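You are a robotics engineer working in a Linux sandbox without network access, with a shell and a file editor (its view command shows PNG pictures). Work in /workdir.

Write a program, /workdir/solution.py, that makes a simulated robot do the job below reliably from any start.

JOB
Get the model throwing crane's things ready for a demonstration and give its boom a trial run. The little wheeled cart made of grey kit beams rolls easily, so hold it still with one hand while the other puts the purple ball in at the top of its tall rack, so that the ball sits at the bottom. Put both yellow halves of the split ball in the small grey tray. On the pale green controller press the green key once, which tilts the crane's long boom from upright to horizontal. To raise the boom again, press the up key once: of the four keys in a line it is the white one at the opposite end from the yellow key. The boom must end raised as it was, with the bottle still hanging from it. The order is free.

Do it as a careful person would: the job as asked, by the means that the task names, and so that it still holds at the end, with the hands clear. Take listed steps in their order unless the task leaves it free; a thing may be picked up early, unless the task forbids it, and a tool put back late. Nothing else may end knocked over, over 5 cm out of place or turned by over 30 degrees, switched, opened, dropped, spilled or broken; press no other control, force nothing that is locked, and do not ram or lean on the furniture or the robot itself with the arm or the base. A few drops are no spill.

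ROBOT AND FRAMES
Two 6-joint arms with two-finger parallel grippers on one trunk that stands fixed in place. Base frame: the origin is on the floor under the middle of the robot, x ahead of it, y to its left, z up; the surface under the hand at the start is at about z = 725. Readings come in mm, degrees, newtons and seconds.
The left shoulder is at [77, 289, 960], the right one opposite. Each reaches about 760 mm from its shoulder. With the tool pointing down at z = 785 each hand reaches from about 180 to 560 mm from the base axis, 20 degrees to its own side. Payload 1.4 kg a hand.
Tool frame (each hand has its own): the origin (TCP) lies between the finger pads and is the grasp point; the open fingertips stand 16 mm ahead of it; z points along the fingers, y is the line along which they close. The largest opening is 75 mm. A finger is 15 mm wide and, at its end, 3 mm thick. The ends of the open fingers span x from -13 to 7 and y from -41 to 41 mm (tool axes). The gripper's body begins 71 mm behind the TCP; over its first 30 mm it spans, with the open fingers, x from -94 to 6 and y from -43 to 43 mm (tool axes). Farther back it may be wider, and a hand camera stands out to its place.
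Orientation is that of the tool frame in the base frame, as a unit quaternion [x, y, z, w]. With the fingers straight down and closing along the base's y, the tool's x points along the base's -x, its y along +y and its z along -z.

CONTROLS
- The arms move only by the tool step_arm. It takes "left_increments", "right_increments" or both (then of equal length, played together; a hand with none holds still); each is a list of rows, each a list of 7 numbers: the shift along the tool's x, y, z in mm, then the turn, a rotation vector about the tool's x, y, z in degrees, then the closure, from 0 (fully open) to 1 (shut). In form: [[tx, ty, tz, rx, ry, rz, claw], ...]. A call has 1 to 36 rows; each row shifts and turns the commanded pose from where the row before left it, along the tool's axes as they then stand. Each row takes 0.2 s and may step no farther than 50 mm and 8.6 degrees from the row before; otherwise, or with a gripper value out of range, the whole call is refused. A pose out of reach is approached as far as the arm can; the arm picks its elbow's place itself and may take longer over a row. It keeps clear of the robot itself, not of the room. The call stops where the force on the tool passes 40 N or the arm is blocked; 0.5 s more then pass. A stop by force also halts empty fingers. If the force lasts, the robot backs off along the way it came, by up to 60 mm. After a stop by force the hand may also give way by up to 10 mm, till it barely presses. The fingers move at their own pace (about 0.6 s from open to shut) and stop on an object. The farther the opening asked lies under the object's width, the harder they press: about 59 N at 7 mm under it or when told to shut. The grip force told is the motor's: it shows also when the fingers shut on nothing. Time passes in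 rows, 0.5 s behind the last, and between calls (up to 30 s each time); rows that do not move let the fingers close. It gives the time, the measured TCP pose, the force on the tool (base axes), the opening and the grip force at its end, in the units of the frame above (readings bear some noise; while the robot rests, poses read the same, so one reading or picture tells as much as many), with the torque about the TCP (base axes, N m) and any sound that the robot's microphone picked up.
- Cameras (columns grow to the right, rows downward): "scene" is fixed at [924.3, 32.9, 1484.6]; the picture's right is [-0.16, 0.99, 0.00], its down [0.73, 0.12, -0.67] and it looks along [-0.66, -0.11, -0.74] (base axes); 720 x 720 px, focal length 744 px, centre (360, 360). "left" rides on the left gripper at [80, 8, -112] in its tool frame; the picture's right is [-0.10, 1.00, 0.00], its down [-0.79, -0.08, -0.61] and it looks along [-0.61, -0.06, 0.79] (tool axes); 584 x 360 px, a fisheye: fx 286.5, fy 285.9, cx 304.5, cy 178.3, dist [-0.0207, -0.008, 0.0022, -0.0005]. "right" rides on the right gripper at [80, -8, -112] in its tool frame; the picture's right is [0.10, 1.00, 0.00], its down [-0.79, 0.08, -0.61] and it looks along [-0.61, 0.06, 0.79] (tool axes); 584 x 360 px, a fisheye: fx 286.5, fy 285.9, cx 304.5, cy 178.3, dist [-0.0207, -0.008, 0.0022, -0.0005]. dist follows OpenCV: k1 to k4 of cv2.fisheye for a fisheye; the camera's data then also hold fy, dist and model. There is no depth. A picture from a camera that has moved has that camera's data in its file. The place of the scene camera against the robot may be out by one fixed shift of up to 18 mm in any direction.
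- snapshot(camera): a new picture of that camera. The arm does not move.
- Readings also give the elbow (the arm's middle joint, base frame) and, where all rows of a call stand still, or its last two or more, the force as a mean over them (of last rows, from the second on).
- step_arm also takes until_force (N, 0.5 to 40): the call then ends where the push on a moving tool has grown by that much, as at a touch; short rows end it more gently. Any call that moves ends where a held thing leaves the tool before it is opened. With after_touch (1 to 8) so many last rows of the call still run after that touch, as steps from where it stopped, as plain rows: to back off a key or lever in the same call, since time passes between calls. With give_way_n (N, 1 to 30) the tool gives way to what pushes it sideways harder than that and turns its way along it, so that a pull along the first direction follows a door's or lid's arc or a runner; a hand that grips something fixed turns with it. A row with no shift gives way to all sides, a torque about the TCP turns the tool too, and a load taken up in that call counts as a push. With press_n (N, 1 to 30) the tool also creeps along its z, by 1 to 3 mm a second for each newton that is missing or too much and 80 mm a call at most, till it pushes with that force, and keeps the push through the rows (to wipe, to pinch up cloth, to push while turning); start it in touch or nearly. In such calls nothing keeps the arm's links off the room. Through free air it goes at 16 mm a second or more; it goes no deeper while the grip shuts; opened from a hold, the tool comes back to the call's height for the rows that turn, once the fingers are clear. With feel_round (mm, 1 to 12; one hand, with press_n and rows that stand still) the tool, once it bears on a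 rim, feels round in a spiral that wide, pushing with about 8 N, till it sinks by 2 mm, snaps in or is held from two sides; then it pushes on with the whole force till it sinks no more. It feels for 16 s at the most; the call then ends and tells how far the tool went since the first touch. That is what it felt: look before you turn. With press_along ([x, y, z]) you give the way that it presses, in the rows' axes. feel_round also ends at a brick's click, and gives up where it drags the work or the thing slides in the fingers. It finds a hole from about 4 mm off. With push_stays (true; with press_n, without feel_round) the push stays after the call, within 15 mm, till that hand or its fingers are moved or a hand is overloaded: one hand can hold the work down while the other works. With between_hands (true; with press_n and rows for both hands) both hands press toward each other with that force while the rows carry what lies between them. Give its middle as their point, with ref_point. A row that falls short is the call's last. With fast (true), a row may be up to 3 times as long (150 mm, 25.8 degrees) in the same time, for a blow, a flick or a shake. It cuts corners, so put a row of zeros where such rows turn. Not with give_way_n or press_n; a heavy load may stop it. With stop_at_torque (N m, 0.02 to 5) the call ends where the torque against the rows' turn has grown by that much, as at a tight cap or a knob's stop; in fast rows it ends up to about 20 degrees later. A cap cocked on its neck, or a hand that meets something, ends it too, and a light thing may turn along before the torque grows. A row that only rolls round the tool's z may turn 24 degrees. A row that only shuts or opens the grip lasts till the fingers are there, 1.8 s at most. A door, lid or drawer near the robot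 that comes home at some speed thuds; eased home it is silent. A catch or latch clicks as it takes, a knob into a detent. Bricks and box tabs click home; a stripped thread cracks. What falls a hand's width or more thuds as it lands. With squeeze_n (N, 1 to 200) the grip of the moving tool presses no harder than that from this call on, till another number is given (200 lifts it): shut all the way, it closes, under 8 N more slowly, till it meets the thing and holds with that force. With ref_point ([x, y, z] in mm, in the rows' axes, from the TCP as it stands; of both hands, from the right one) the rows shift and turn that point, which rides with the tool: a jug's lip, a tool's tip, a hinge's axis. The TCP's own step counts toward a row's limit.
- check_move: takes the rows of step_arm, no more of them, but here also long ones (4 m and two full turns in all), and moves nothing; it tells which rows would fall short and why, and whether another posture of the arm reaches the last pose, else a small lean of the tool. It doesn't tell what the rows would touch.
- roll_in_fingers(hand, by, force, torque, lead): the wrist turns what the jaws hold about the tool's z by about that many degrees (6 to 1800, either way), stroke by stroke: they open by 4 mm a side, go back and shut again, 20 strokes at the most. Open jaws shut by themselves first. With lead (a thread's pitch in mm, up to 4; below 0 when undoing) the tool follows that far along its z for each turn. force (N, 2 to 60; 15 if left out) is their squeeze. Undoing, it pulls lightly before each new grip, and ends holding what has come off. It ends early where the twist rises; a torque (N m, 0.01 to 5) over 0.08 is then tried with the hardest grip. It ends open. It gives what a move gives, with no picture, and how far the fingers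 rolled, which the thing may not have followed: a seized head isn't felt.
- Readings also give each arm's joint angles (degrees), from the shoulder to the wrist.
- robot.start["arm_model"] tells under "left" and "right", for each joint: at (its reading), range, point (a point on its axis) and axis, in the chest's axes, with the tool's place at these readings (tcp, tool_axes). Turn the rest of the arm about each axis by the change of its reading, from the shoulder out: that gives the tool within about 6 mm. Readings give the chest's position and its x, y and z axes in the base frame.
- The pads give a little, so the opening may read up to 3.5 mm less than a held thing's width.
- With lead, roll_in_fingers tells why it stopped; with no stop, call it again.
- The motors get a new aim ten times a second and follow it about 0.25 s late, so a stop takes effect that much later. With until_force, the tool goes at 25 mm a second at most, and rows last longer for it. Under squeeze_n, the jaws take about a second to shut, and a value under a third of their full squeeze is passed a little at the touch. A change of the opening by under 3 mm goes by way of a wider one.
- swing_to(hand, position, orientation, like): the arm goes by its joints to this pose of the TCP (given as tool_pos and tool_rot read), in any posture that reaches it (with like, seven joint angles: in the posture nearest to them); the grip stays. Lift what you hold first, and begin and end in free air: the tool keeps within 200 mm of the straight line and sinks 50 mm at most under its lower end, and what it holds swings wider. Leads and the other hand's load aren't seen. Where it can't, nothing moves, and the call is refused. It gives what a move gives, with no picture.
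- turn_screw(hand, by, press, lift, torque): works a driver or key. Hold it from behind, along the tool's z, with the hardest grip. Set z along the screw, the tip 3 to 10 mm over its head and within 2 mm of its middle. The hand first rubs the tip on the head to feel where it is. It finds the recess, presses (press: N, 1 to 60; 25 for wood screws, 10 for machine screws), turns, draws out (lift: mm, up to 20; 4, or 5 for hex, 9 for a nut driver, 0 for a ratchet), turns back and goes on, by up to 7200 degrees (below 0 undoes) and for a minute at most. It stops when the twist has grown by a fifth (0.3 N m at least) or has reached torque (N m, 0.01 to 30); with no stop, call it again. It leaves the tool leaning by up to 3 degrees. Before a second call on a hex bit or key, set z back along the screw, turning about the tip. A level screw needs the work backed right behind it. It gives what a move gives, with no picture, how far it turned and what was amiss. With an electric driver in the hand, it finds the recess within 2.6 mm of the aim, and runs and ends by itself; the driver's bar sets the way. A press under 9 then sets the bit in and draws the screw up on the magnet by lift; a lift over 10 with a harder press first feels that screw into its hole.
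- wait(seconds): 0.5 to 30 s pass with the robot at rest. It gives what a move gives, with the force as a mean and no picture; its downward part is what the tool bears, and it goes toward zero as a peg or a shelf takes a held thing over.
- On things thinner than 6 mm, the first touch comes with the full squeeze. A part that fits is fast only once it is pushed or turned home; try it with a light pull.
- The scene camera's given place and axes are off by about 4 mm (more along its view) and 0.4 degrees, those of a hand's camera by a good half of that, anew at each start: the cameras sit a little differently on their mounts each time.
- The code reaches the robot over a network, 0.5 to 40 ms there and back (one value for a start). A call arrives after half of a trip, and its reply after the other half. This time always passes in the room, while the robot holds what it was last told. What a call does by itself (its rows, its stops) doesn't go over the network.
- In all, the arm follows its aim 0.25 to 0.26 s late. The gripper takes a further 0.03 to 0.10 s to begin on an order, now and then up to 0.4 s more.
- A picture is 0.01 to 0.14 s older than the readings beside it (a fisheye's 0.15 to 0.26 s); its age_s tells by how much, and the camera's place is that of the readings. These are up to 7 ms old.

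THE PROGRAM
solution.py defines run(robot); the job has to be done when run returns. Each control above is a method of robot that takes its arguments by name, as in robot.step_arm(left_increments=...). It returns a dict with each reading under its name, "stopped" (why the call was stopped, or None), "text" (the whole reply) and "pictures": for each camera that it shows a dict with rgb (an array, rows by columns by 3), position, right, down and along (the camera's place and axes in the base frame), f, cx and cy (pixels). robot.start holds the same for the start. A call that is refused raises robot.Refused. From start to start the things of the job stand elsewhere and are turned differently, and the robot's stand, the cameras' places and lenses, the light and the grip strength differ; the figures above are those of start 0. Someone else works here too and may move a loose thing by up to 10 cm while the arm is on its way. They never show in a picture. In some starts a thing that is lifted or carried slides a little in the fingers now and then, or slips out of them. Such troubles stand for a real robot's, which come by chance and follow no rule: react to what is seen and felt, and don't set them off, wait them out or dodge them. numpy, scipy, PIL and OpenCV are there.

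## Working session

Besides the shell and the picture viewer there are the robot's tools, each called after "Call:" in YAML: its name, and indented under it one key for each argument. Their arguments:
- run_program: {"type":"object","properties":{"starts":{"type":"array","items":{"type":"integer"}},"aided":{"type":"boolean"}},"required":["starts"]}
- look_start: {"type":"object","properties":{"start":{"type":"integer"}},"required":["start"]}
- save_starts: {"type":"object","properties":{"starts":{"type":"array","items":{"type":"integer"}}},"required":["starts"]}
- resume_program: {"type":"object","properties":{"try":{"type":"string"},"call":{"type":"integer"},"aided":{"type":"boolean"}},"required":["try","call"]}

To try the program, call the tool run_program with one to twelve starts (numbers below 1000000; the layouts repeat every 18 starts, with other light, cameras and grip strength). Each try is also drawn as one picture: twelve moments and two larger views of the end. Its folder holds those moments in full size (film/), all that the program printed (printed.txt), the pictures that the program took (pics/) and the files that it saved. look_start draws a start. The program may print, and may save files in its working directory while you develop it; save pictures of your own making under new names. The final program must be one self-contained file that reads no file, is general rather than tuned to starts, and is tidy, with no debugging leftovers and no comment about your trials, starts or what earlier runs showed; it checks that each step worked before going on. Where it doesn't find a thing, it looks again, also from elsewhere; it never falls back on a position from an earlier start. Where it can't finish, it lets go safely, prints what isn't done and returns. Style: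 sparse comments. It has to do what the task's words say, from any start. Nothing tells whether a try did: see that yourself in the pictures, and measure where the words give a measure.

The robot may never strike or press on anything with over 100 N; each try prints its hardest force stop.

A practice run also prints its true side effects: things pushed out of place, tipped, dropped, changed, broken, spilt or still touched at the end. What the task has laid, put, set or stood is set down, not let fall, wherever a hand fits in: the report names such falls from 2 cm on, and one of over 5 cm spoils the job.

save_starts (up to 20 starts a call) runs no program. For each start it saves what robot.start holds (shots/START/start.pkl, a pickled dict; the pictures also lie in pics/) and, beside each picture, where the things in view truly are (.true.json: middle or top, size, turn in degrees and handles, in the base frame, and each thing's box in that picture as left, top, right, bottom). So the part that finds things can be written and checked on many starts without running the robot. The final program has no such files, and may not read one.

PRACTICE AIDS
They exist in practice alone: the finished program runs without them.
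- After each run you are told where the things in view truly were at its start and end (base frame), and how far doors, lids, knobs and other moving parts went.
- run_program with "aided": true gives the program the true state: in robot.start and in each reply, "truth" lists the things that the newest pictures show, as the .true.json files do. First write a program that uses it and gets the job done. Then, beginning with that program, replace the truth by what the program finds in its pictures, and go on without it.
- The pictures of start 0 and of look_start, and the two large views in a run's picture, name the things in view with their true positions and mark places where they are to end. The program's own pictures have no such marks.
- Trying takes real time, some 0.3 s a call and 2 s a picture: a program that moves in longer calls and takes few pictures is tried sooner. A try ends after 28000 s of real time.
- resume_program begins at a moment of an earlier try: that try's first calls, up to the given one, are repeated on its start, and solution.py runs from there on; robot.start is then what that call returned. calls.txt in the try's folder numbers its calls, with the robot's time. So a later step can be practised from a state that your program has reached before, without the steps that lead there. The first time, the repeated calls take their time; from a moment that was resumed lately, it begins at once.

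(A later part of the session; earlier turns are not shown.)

```bash
cd /workdir; ls; ls dev dev/src; wc -l dev/src/*.py
```

```text
__pycache__
dev
pics
runs
shots
solution.py
start0
dev:
__pycache__
a.png
b.png
brief.sh
build.sh
calls.py
cartB.pkl
cartP.pkl
cartparts.pkl
cartrefs.pkl
cmp.py
common.py
core.py
core_old.py
ctlP.pkl
e1.py
e2.py
e9.py
ed.py
edges.pkl
fake.py
final.sh
harness.py
jerr.py
kin.py
m0.png
m1.png
m1.py
m2.png
m2.py
m3.py
m4.py
m5.py
m6.py
m7.py
mk.sh
mleft.png
mount.pkl
mounts.pkl
mright.png
o1.txt
o2.txt
o3.txt
ortho.py
printer_model.txt
refine.py
refine2.py
refine3.py
show.py
src
src_021
src_025
t1.py
t10.py
t11.py
t12.py
t13.py
t14.py
t15.py
t16.py
t2.py
t20.py
t21.py
t22.py
t23.py
t24.py
t3.py
t30.py
t4.py
t40.py
t41.py
t42.py
t43.py
t44.py
t45.py
t46.py
t47.py
t48.py
t49.py
t4_new.txt
t4_old.txt
t5.py
t50.py
t51.py
t52.py
t53.py
t54.py
t55.py
t56.py
t57.py
t58.py
t6.py
t7.py
t8.py
t9.py
tr.py
tr.sh
use.sh
x1.py
x10.py
x2.py
x3.py
x4.py
x5.py
x6.py
x7.py
x8.py
x9.py
xlib.py

dev/src:
a_geom.py
b_vision.py
b_wround.py
b_zmodels.py
c_arm.py
d_cell.py
e_opts.py
f_job.py
  104 dev/src/a_geom.py
  282 dev/src/b_vision.py
   85 dev/src/b_wround.py
   97 dev/src/b_zmodels.py
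  383 dev/src/c_arm.py
  177 dev/src/d_cell.py
   89 dev/src/e_opts.py
  216 dev/src/f_job.py
 1433 total
```

```bash
cd /workdir/dev; cat src/f_job.py
```

```text
# ---------------------------------------------------------------- the job

SQUEEZE = 15
TRIES = 7
HOVER = 11.0
STROKES = [(1.5, 24), (4, 28), (-1, 28), (1.5, 34)]


def pick(cell, arm, thing, plan):
    target = RoundTarget(thing)
    arm.grip(72)
    arm.arrive(plan, target)
    arm.close_in(plan, target, (0.62, 0.33, 0))
    arm.grip(0, SQUEEZE)
    print("   gripped", arm.opening)  # DEV
    if not 45 < arm.opening < 56:
        raise Trouble(f"the fingers did not close on the {thing.name}")
    arm.load, arm.picked = thing, Plan(0, plan.above, plan.goal.shifted(target.offset), plan.posture)
    cell.halves = [half for half in cell.halves if half is not thing]
    cell.ball = None if cell.ball is thing else cell.ball
    arm.back_out()


def pick_half(cell):
    """Picks the half that is easiest to get into the tray, with the arm that does that best."""
    ways = []
    for half, arm in itertools.product(cell.halves, cell.arms):
        plan = plan_pick(cell, arm, half)
        ways.append((plan.cost + (plan.cost < TOO_HARD and plan_stow(cell, arm, half, plan.goal).cost), arm, half, plan))
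    _, arm, half, plan = min(ways, key=lambda way: way[0])
    pick(cell, arm, half, plan)
    return arm


def stow(cell, arm):
    half, tray = arm.load, cell.places[TRAY]
    plan = plan_stow(cell, arm, half, arm.picked.goal)
    target = ModelTarget(TRAY, tray, tray.inverse()(plan.goal(half.in_tool)))
    arm.arrive(plan, target)
    arm.close_in(plan, target, (0.45, 0))
    arm.let_go(60)
    arm.back_out()
    found = find_rounds(arm.look(), GOLD, [half.opens], [target.pose(target.point)])
    seen = [target.pose.inverse()(half.centre) for half in found if in_tray(target.pose, half.centre)]
    print("   stowed", seen)  # DEV
    seen = [at for at in seen if np.linalg.norm(at - target.point) < 25]
    if not seen:
        raise Trouble("the half is not seen in the tray")
    cell.stowed.append(seen[0])


def clear_halves(cell):
    for _ in range(3):
        cell.survey("tray", "half")
        if len(cell.stowed) == 2:
            return
        arm = cell.carrier("half") or pick_half(cell)
        stow(cell, arm)
        arm.park()
    raise Trouble("a half is still outside the tray")


def hold_cart(cell, arm):
    """Pinches the rack's corner post, centred and square to it, so that the fingers do not roll the cart."""
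    plan, target = plan_hold(cell, arm), ModelTarget(CART, cell.places[CART], POST)
    arm.grip(38)
    arm.arrive(plan, target)
    plan = plan.turned(target.pose.R @ target.planned.R.T, target.planned(POST))
    arm.close_in(plan, target, (0.62, 0.33, 0), within=1.5)
    arm.grip(0, 10)
    print("   holding", arm.opening)  # DEV
    if not 5 < arm.opening < 18:
        raise Trouble("the fingers did not close on the cart's post")


def pass_ball(cell):
    """Has the left hand set the ball down on a free spot that the right one reaches."""
    arm, ball = cell.left, cell.ball
    if not arm.load:
        plan = plan_pick(cell, arm, free_spot(cell))
        pick(cell, arm, ball, plan_pick(cell, arm, ball))
        height = arm.picked.goal(ball.in_tool)[2] - TABLE - RADIUS
        arm.picked = Plan(0, plan.above, plan.goal.shifted(height * UP), plan.posture)
    put_back(cell)
    cell.survey("ball")


def load_ball(cell):
    holder, arm = cell.arms
    cell.survey("cart", "ball")
    if cell.racked:
        return
    if not arm.load:
        if holder.load or plan_pick(cell, arm, cell.ball).cost > TOO_HARD:
            pass_ball(cell)
        pick(cell, arm, cell.ball, plan_pick(cell, arm, cell.ball))
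    hold_cart(cell, holder)
    plan, target = plan_drop(cell, arm), ModelTarget(CART, cell.places[CART], MOUTH)
    arm.arrive(plan, target)
    arm.close_in(plan, target, (0.4, 0))
    arm.let_go(62)
    cell.wait(1.5)
    arm.back_out()
    cell.racked = in_rack(arm.look(), target.pose)
    if not cell.racked:
        raise Trouble("the ball is not seen at the bottom of the rack")


def press(cell, arm, key, outwards, depth):
    """One stroke on a key, aimed so far outwards of its middle."""
    plan, target = plan_press(cell, arm, key), ModelTarget(CONTROLLER, cell.places[CONTROLLER], key)
    arm.grip(0, 40)
    arm.arrive(plan, target)
    stroke, ahead = Stroke(arm, plan.goal.shifted(target.offset)), unit(plan.goal.R[:, 2] * [1, 1, 0])
    hover = plan.goal.shifted(target.offset + outwards * ahead - HOVER * stroke.way)
    # The joints stick, so a miss is mended by making the whole approach again.
    for _ in range(6):
        arm.way_out, *approach = stroke.poses(hover, 55 * (np.r_[0, eased(14)] - 1))
        arm.glide(arm.way_out)
        arm.play(approach, rest=1)
        if cell.clicked:
            break
        arm.aim_anew(target)
        miss = plan.goal(FINGERTIP) + target.offset + outwards * ahead - arm.pose(FINGERTIP)
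        gap = miss[2] / stroke.way[2]
        aside = miss - gap * stroke.way
        print("   hover", round(gap, 1), round(aside @ ahead, 1), round(np.linalg.norm(aside), 1))  # DEV
        if abs(aside @ ahead) < 1.3 and np.linalg.norm(aside) < 4 and gap < HOVER + 5:
            arm.play(stroke.poses(hover, np.linspace(0, gap + depth, min(36, int((gap + depth) / 1.3)) + 1)[1:]))
            break
        hover = hover.shifted(aside + (gap - HOVER) * stroke.way)
    arm.back_out()


def watch_display(cell, wanted):
    """Reads the display till it shows the wanted word, for as long as the boom may take; returns the last word read."""
    word, controller = None, cell.places[CONTROLLER]
    for _ in range(3):
        cell.wait(4)
        views = itertools.chain([cell.scene()], cell.looks_at(controller(DISPLAY)))
        word = next(filter(None, (read_display(view, controller) for view in views)), None)
        print("   display", word)  # DEV
        if word == wanted:
            break
    return word


def try_boom(cell):
    arm = cell.left
    for key, word in ((GREEN_KEY, "LEVEL"), (UP_KEY, "UP")):
        if word in cell.reached:
            continue
        if not cell.clicked:
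            cell.survey("controller")
            press(cell, arm, key, *STROKES[cell.misses % len(STROKES)])
        shown = watch_display(cell, word)
        # A key that has clicked is pressed again only if the display says that it did not take.
        if shown != word and (shown or not cell.clicked):
            cell.clicked, cell.misses = False, cell.misses + 1
            raise Trouble(f"the display does not show {word}")
        cell.reached.append(word)
        cell.clicked = False
        cell.wait(3)


def tidy(cell):
    """Frees the hands, except of what they still carry, and takes them clear of the bench."""
    for arm in cell.arms[::-1]:
        if arm.load and not arm.holds():
            arm.load = None
        if not arm.load and arm.claw == 1 and arm.opening > 4:
            arm.grip(min(72, arm.opening + 26))
        arm.park()


def put_back(cell):
    """Sets what a hand still carries down where it was picked up."""
    for arm in cell.arms:
        if arm.load:
            arm.travel(arm.picked.posture)
            arm.way_out = arm.picked.above
            arm.move(arm.picked.goal.shifted(25 * UP), within=3)
            arm.move(arm.picked.goal, within=2)
            arm.let_go(68)
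    tidy(cell)


def succeeds(cell, step):
    try:
        step(cell)
        return True
    except (Trouble, cell.robot.Refused) as trouble:
        print(f"{step.__name__}: {trouble}")
        return False


def attempt(cell, step):
    for _ in range(TRIES):
        done = succeeds(cell, step)
        any(succeeds(cell, tidy) for _ in range(3))
        if done:
            return True
    any(succeeds(cell, put_back) for _ in range(3))
    return False


def run(robot):
    cell = Cell(robot)
    steps = {clear_halves: "the halves are not both in the tray", load_ball: "the ball is not in the cart's rack",
             try_boom: "the boom has not been lowered and raised"}
    # The second round finds each thing done, or does it again.
    for _ in range(2):
        undone = [lack for step, lack in steps.items() if not attempt(cell, step)]
    print("Not done: " + "; ".join(undone) if undone else "All done.")
```

```bash
cd /workdir/dev; cat src/c_arm.py
```

```text
# ---------------------------------------------------------------- arms

JOINTS = [0, 1, 3, 4, 5, 6]
TOO_HARD = 40
SOFTNESS = np.array([1, 1, 1, 2, 0, 0])
FINGERTIP = np.array([0.0, 0.0, 16.0])
# Spheres (x, y, z, radius) in the tool frame; a finger's y counts from its pad.
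FINGER = np.array([(-3, 1, 11, 5), (3, 1, 11, 5), (2, 2, -2, 5), (-13, 2, 0, 5), (1, 4, -16, 7), (-24, 4, -14, 7),
                   (-2, 8, -36, 10), (-38, 7, -31, 9), (-54, 10, -48, 11), (-6, 13, -62, 14), (-38, 13, -62, 14),
                   (-66, 13, -64, 13), (-85, 12, -69, 12)], float)
FINGER_CORNERS = np.array([(8, -1, 17), (8, 4, 17), (-9, -1, 17), (-9, 4, 17), (8, -1, -70), (8, 27, -57), (8, 27, -70),
                           (-94, -1, -62), (-94, 25, -62)], float)
PALM = np.array([(x, y, -85, 18) for x in (-10, -43, -76) for y in (-34, 0, 34)]
                + [(-43, 0, z, 32) for z in (-115, -145, -175)]
                + [(x, 0, -123, 11) for x in (5, 30, 55)] + [(84, 0, -123, 22)], float)
# Edges of the open left gripper that its camera sees; the right one is its mirror image.
GRIPPER_EDGES = [
    [(7, 39.3, 12.2), (7, 44.8, -14), (7, 59.2, -48.5), (7, 60, -69.1), (7, 31.7, -69.4)],
    [(7, -40.2, 12), (7, -44.3, -11.9), (7, -62.2, -55.1), (7, -62, -62.2), (7, -41.9, -62.2)],
    [(-7.9, 37.5, 13.2), (-38.8, 37.5, -34.5)], [(-5.4, -37.5, 14.5), (-48.1, -37.5, -45.6)],
    [(7, 25.2, -63.9), (7, 1.9, -65), (7, 2.5, -76.6)],
    [(7, -22.7, -77.8), (7, 23.7, -77.9)], [(7, -22.2, -81), (7, 24, -81)]]


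def find_mount(view, tool, side):
    """Where the camera truly sits in the tool frame, from the open gripper's edges in its picture."""
    ends = np.array([pair for line in GRIPPER_EDGES for pair in zip(line, line[1:])]) * [1, 1 if side == "left" else -1, 1]
    points = tool(np.linspace(ends[:, 0], ends[:, 1], 14))
    across = unit(view.project(points[2:]) - view.project(points[:-2]))[..., ::-1] * [1, -1]
    grey, shift = np.log(view.rgb.astype(np.float32).mean(2) + 10), np.zeros(3)
    for sigma, step, count in ((1.6, 0.7, 12), (1.0, 0.2, 5)):
        slopes = np.dstack(np.gradient(blur(grey, sigma))[::-1])

        def fit(shifts):
            found = view.sample(slopes, points[1:-1] - shifts[:, None, None])
            return np.tanh(np.abs((found * across).sum(-1)) / 0.03).mean((1, 2))

        shifts = shift + step * np.array(list(itertools.product(range(-count, count + 1), repeat=3)))
        scores = np.concatenate([fit(part) for part in np.array_split(shifts, 25)]) - 5e-4 * (shifts ** 2).sum(1)
        shift = shifts[np.argmax(scores)]
    return tool.inverse() @ view.pose.shifted(shift)


class Kinematics:
    """One arm's chain, for whole batches of postures."""

    def __init__(self, start, side):
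        model = start["arm_model"][side]
        chest = Pose(start["chest position"], np.array(start["chest axes"]).T)
        self.rest = np.array(model["at"])[JOINTS]
        self.limits = np.array(model["range"])[JOINTS]
        self.points = chest(np.array(model["point"])[JOINTS])
        self.axes = unit(np.array(model["axis"])[JOINTS] @ chest.R.T)
        self.tool = chest @ Pose(model["tcp"], Rotation.from_matrix(np.array(model["tool_axes"]).T).as_matrix())
        _, shoulder, elbow, wrist, motor, _ = self.points
        centre = self.tool([-43, 0, -167])
        self.links = [(1, np.linspace(shoulder, elbow, 4)[1:], 42), (2, np.linspace(elbow, wrist, 7)[1:], 40),
                      (3, np.linspace(wrist, centre, 3)[1:2], 38),
                      (3, centre + np.outer([36, 64], unit(motor - centre)), 36)]

    def chain(self, q):
        R, t, frames = np.tile(np.eye(3), (len(q), 1, 1)), np.zeros((len(q), 3)), []
        for i in range(6):
            step = turn(np.outer(q[:, i] - self.rest[i], self.axes[i]))
            t = t + np.einsum("nij,nj->ni", R, self.points[i] - step @ self.points[i])
            R = R @ step
            frames.append((R, t))
        return frames, R @ self.tool.p + t, R @ self.tool.R

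    def solve(self, p, R, seed):
        """Postures for tool poses, and how far (degrees) each is from a joint's end; -1 if out of reach."""
        q = np.array(np.broadcast_to(seed, (len(p), 6)), float)
        for _ in range(25):
            frames, at, axes = self.chain(q)
            error = np.hstack([p - at, 200 * np.radians(rotvec(R @ axes.transpose(0, 2, 1)))])
            spins = np.stack([F @ a for (F, _), a in zip(frames, self.axes)], 1)
            pivots = np.stack([F @ c + t for (F, t), c in zip(frames, self.points)], 1)
            J = np.concatenate([np.cross(spins, at[:, None] - pivots), 200 * spins], 2)
            step = np.degrees(np.linalg.solve(J @ J.transpose(0, 2, 1) + 25 * np.eye(6), J @ error[..., None]))[..., 0]
            q = np.clip(q + step / np.maximum(1, np.abs(step).max(1, keepdims=True) / 20), *self.limits.T)
        return q, np.where(np.linalg.norm(error, axis=1) < 1, self.slack(q), -1)

    def slack(self, q):
        room = np.minimum(q - self.limits[:, 0], self.limits[:, 1] - q)
        return (room - [0, 0, 0, 0, 8, 0]).min(-1)

    def spheres(self, q, opening, load=None):
        frames, p, R = self.chain(q)
        hand = [PALM] + [(FINGER + [0, opening / 2, 0, 0]) * [1, side, 1, 1] for side in (-1, 1)]
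        hand = np.vstack(hand if load is None else hand + [np.r_[load.in_tool, RADIUS]])
        centres, radii = [hand[:, :3] @ R.transpose(0, 2, 1) + p[:, None]], [hand[:, 3]]
        for link, points, radius in self.links:
            F, t = frames[link]
            centres.append(points @ F.transpose(0, 2, 1) + t[:, None])
            radii.append(np.full(len(points), radius))
        return np.concatenate(centres, 1), np.concatenate(radii)


class Plan:
    """A stand-off pose with its posture, and the goal that is approached from there."""

    def __init__(self, cost, above, goal, posture):
        self.cost, self.above, self.goal, self.posture = cost, above, goal, posture

    def turned(self, spin, about):
        swing = Pose(about - spin @ about, spin)
        return Plan(self.cost, swing @ self.above, swing @ self.goal, self.posture)


class Stroke:
    """A fingertip's way down along which the soft joints yield, so that pressing on neither slides nor bounces it."""

    def __init__(self, arm, pose):
        self.kin = arm.kin
        self.posture = arm.kin.solve(pose.p[None], pose.R[None], arm.joints)[0]
        _, p, R = arm.kin.chain(self.posture + np.vstack([np.zeros(6), 0.1 * np.eye(6)]))
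        tips = p + R @ FINGERTIP
        J = (tips[1:] - tips[0]) / 0.1
        self.rates = -J[:, 2] * SOFTNESS / np.linalg.norm(J[:, 2] * SOFTNESS @ J)
        self.way = self.rates @ J

    def poses(self, start, lengths):
        _, p, R = self.kin.chain(self.posture + np.outer([0, *lengths], self.rates))
        origin = start @ Pose(p[0], R[0]).inverse()
        return [origin @ Pose(a, b) for a, b in zip(p[1:], R[1:])]


class Arm:
    def __init__(self, cell, side):
        self.cell, self.side = cell, side
        self.kin = Kinematics(cell.robot.start, side)
        self.command, self.adrift = self.pose, False
        self.mount = find_mount(View(cell.robot.start["pictures"][side]), self.pose, side)
        self.claw = 0.0
        self.load = self.picked = self.way_out = None
        self.misfit = np.zeros(3)

    def read(self, name):
        return self.cell.readings[f"{self.side}_{name}"]

    @property
    def pose(self):
        return Pose(self.read("tool_pos"), Rotation.from_quat(self.read("tool_rot")).as_matrix())

    @property
    def joints(self):
        return np.array(self.read("joint angles"))[JOINTS]

    @property
    def opening(self):
        return self.read("gripper_width")

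    def heading_to(self, point):
        return bearing(point - self.kin.points[0])

    def outline(self):
        """The arm as obstacles for the other one."""
        frames, p, R = self.kin.chain(self.joints[None])
        tool = Pose(p[0], R[0])
        elbow, wrist, motor = (frames[i][0][0] @ self.kin.points[i] + frames[i][1][0] for i in (2, 3, 4))
        y = self.opening / 2
        return [Box.rod(self.kin.points[0], elbow, 50), Box.rod(elbow, wrist, 50),
                Box.rod(wrist, tool([-43, 0, -110]), 45), Box.rod(motor, motor, 62),
                Box(tool, (-94, -y - 27, -100), (7, y + 27, -50), 5), Box(tool, (-65, -y - 15, -50), (7, y + 15, -15), 5),
                Box(tool, (-35, -y - 5, -15), (7, y + 5, 16), 5), Box.rod(tool([0, 0, -123]), tool([84, 0, -123]), 25)]

    def clearance(self, q, obstacles, opening=None):
        centres, radii = self.kin.spheres(q, self.opening if opening is None else opening, self.load)
        return np.stack([(box.distance(centres) - radii).min(1) for box in obstacles], 1)

    def choose(self, options, obstacles, opening, touched=(), loaded=True):
        """The best of several (cost, stand-off, goal) by reach and room; only the goal may be close to what is touched."""
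        poses = [pose for option in options for pose in option[1:]]
        p = np.array([pose.p for pose in poses])
        q, slack = self.kin.solve(p, np.array([pose.R for pose in poses]), self.kin.rest)
        centres, radii = self.kin.spheres(q, opening, self.load if loaded else None)
        # At the goal the aim is true at the fingertips, and less so the farther back a part lies.
        wanted = np.minimum(30, 2 + 0.15 * np.linalg.norm(centres - p[:, None], axis=2))
        wanted[::2] = 40
        lack = np.stack([np.maximum(0, 1 - (box.distance(centres) - radii) / wanted).max(1)
                         for box in [*touched, *obstacles]], 1)
        lack[1::2, :len(touched)] = 0
        cost = (8 * lack ** 2 + 30 * np.maximum(0, lack - 1)).sum(1)
        cost += 4 * np.maximum(0, 1 - slack / 18) ** 2 + 1e3 * (slack < 3) + (np.maximum(0, 68 - q[:, 2]) / 14) ** 3
        cost = cost.reshape(-1, 2).max(1) + [option[0] for option in options]
        best = int(np.argmin(cost))
        self.why = (lack[2 * best:2 * best + 2], [*touched, *obstacles], q[2 * best:2 * best + 2])  # DEV
        return Plan(cost[best], *options[best][1:], q[2 * best])

    def route(self, goal, obstacles, wanted=50.0):
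        """A short joint path to a posture that keeps its distance from the obstacles."""
        start = self.joints
        s = np.linspace(0, 1, 25)[:, None]
        straight = start + s * (goal - start)
        bends = np.hstack([np.sin(np.pi * s), np.sin(2 * np.pi * s)])
        ends = np.minimum(self.clearance(straight[[0, -1]], obstacles), wanted)
        fade = np.minimum(1, 5 * s)
        needed = np.minimum(ends[0] + (wanted - ends[0]) * fade, ends[1] + (wanted - ends[1]) * fade[::-1])

        def rate(shapes):
            paths = straight + bends @ shapes
            room = self.clearance(paths.reshape(-1, 6), obstacles).reshape(len(paths), len(s), -1)
            cost = (np.maximum(0, needed - room) ** 2).sum((1, 2)) * 0.2
            cost += (np.maximum(0, 5 - self.kin.slack(paths[:, 1:-1])) ** 2).sum(1) * 5
            cost += np.linalg.norm(np.diff(paths, axis=1) * [2, 2, 1.5, 1, 1, 0.5], axis=2).sum(1)
            return cost, paths, (room - np.minimum(ends.min(0), 4)).min((1, 2)), (needed - room).max((1, 2))

        random = np.random.default_rng(0)
        best, spread = np.zeros((2, 6)), np.array([[14, 18, 18, 22, 22, 25], [7, 9, 9, 11, 11, 12.0]])
        _, paths, safe, short = rate(best[None])
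        pick = 0
        for _ in range(0 if short[0] < 4 else 9):
            shapes = np.concatenate([best[None], best + spread * random.standard_normal((70, 2, 6))])
            cost, paths, safe, short = rate(shapes)
            pick = int(np.argmin(cost))
            best, spread = shapes[pick], spread * 0.72
        if safe[pick] < -6:
            raise Trouble("no clear way there")
        return paths[pick]

    def play(self, poses, stride=28.0, rest=0, **options):
        """Commands the tool through the poses, then lets it rest for some rows."""
        rows, at = [], self.command
        for pose in poses:
            shift, spin = pose.p - at.p, rotvec(at.R.T @ pose.R)
            n = int(max(1, np.ceil(np.linalg.norm(shift) / stride), np.ceil(np.linalg.norm(spin) / 7)))
            for _ in range(n):
                rows.append([*map(float, shift / n @ at.R), *map(float, spin / n), self.claw])
                at = Pose(at.p + shift / n, at.R @ turn(spin / n))
        rows += [[0.0] * 6 + [self.claw]] * rest
        for i in range(0, len(rows), 36):
            stopped = self.cell.step(**{f"{self.side}_increments": rows[i:i + 36]}, **options)
            if stopped or "out of reach" in self.cell.readings["text"]:
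                self.cell.wait(1)
                self.command, self.adrift = self.pose, True
                raise Trouble(f"the {self.side} arm stopped short: {stopped or 'out of reach'}")
        self.command = at
        for arm in self.cell.arms:
            if arm.load and not arm.holds():
                raise Trouble(f"the {arm.load.name} slipped")

    def glide(self, goal, stride=11.0):
        """Goes straight to a pose, easing in and out, since the arm swings past an abrupt stop."""
        start, spin = self.command, rotvec(self.command.R.T @ goal.R)
        n = int(max(np.linalg.norm(goal.p - start.p) / stride, np.linalg.norm(spin) / 4)) + 3
        self.play([Pose(start.p + s * (goal.p - start.p), start.R @ turn(s * spin)) for s in eased(n)], rest=1)

    def move(self, goal, within):
        """Goes to a pose and takes out the lag of the soft joints."""
        self.glide(goal.shifted(np.clip(self.command.p - self.pose.p, -8, 8)))
        for _ in range(4):
            miss = goal.p - self.pose.p
            if np.linalg.norm(miss) < within or np.linalg.norm(self.command.p + miss - goal.p) > 22:
                break
            self.glide(self.command.shifted(miss))

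    def travel(self, posture):
        self.back_out()
        if np.abs(posture - self.joints).max() < 3:
            return
        path = self.route(posture, self.cell.obstacles(self))
        _, p, R = self.kin.chain(path)
        pace = np.maximum(np.linalg.norm(np.diff(p, axis=0), axis=1) / 26,
                          np.linalg.norm(rotvec(R[:-1].transpose(0, 2, 1) @ R[1:]), axis=1) / 6.5)
        pace = np.r_[0, np.cumsum(pace + 1e-6)]
        n = int(np.ceil(pace[-1])) + 2
        marks = np.r_[0.4, np.arange(1, n - 1), n - 1.4, n - 1] / (n - 1) * pace[-1]
        _, p, R = self.kin.chain(np.stack([np.interp(marks, pace, joint) for joint in path.T], 1))
        self.play([Pose(a, b) for a, b in zip(p, R)], stride=40, rest=3)

    def arrive(self, plan, target):
        """Goes to the stand-off and makes sure that the target is still where the plan has it."""
        if plan.cost > TOO_HARD:
            raise Trouble(f"the {self.side} hand cannot get at the {target.name}")
        self.travel(plan.posture)
        for _ in range(3):
            offset = target.sight(self.look())
            # A large offset is the cameras' disagreement only if it comes again after a new survey.
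            if np.linalg.norm(offset[:2]) > 28 and np.linalg.norm(offset - self.misfit) > 14:
                self.misfit = offset
                raise Trouble(f"the {target.name} is not where it was")
            if np.linalg.norm(plan.above.p + offset - self.pose.p) < 16:
                break
            self.move(plan.above.shifted(offset), within=6)

    def aim_anew(self, target):
        before = target.offset
        if np.linalg.norm(target.sight(self.look()) - before) > 16:
            raise Trouble(f"the {target.name} has shifted")

    def close_in(self, plan, target, stages, within=2.0):
        """Nears the goal in stages, each a share of the stand-off, and aims anew between them."""
        for i, stage in enumerate(stages):
            if i:
                self.aim_anew(target)
            self.way_out = plan.above.shifted(target.offset)
            self.move(plan.goal.shifted(target.offset + stage * (plan.above.p - plan.goal.p)), within)
        # The command is left where the hand is, lest the joints slip towards it when the fingers move.
        self.play([self.pose], rest=1)
        self.cell.recentre(target.offset)

    def back_out(self):
        pose, self.way_out = self.way_out, None
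        if pose is not None:
            self.glide(pose, stride=16)

    def park(self):
        sign = 1 if self.side == "left" else -1
        options = []
        for x, y, heading in itertools.product((200, 230, 260), (170, 200, 230), (-20, 0, 20)):
            pose = Pose([x, sign * y, 1015], aim(heading, 18, 0))
            options.append(((abs(x - 230) + abs(y - 230) + abs(heading)) / 200, pose, pose))
        plan = self.choose(options, self.cell.obstacles(self, but=["arm"]), 75)
        self.travel(plan.posture)
        # After a stop the commanded pose is only roughly known; a swing to a given pose settles it.
        if self.adrift:
            self.adrift = False
            self.cell.readings = self.cell.robot.swing_to(
                hand=self.side, position=plan.goal.p.tolist(), like=list(self.read("joint angles")),
                orientation=Rotation.from_matrix(plan.goal.R).as_quat().tolist())
            self.command = plan.goal

    def grip(self, opening, squeeze=None):
        self.claw = float(np.clip(1 - opening / 75, 0, 1))
        self.play([], rest=3, **({} if squeeze is None else {"squeeze_n": squeeze}))

    def holds(self):
        return self.opening > 40

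    def let_go(self, opening):
        self.grip(opening)
        self.load = None

    def look(self):
        """A picture from the hand's camera, without the hand itself and what it holds."""
        view = View(self.cell.robot.snapshot(camera=self.side)["pictures"][self.side])
        view.pose = self.pose @ self.mount
        for side in (-1, 1):
            view.hide(self.pose((FINGER_CORNERS + [0, self.opening / 2, 0]) * [1, side, 1]))
        view.hide(self.pose(list(itertools.product((5, -94), (-48, 48), (-68, -110)))))
        if self.load:
            view.hide_ball(self.pose(self.load.in_tool), RADIUS + 6)
        return view


class RoundTarget:
    """The ball or a half as a hand's camera sees it; offset is how far that is from where it was planned for."""

    def __init__(self, thing):
        self.thing, self.name, self.planned, self.offset = thing, thing.name, thing.centre, np.zeros(3)

    def sight(self, view):
        found = find_rounds(view, self.thing.colour, [self.thing.opens], [self.planned + self.offset])
        offsets = [seen.centre - self.planned for seen in found]
        if not offsets:
            raise Trouble(f"the hand does not see the {self.name}")
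        self.offset = min(offsets, key=lambda offset: np.linalg.norm(offset - self.offset))
        print("     sight", self.name, self.offset)  # DEV
        return self.offset


class ModelTarget:
    """The same for a point on the cart, the tray or the controller."""

    def __init__(self, model, pose, point):
        self.model, self.name, self.point, self.offset = model, model.name, point, np.zeros(3)
        self.planned = self.pose = pose

    def sight(self, view):
        view = view_for(self.model, view)
        point, sigmas = self.pose(self.point), (4, 2.5, 2, 1.3, 1.3)
        ray = unit(point - view.pose.p)
        pose, match = self.model.fit(view, self.pose, sigmas)
        for farther, spin in ((0, 0), (25, 0), (-25, 0), (0, 7), (0, -7)):
            if match < 0.5:
                guess, _ = self.model.track(view, Pose(point + farther * ray, turn(spin * ray)) @ self.pose.shifted(-point))
                pose, match = max((pose, match), self.model.fit(view, guess, sigmas), key=lambda fit: fit[1])
        if match < min(self.model.sure, 0.4) or abs(wrap(pose.yaw - self.planned.yaw)) > 14:
            raise Trouble(f"the hand does not see the {self.name} where it was")
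        self.pose, self.offset = pose, pose(self.point) - self.planned(self.point)
        print("     sight", self.name, round(match, 2), self.offset, rotvec(pose.R @ self.planned.R.T))  # DEV
        return self.offset
```

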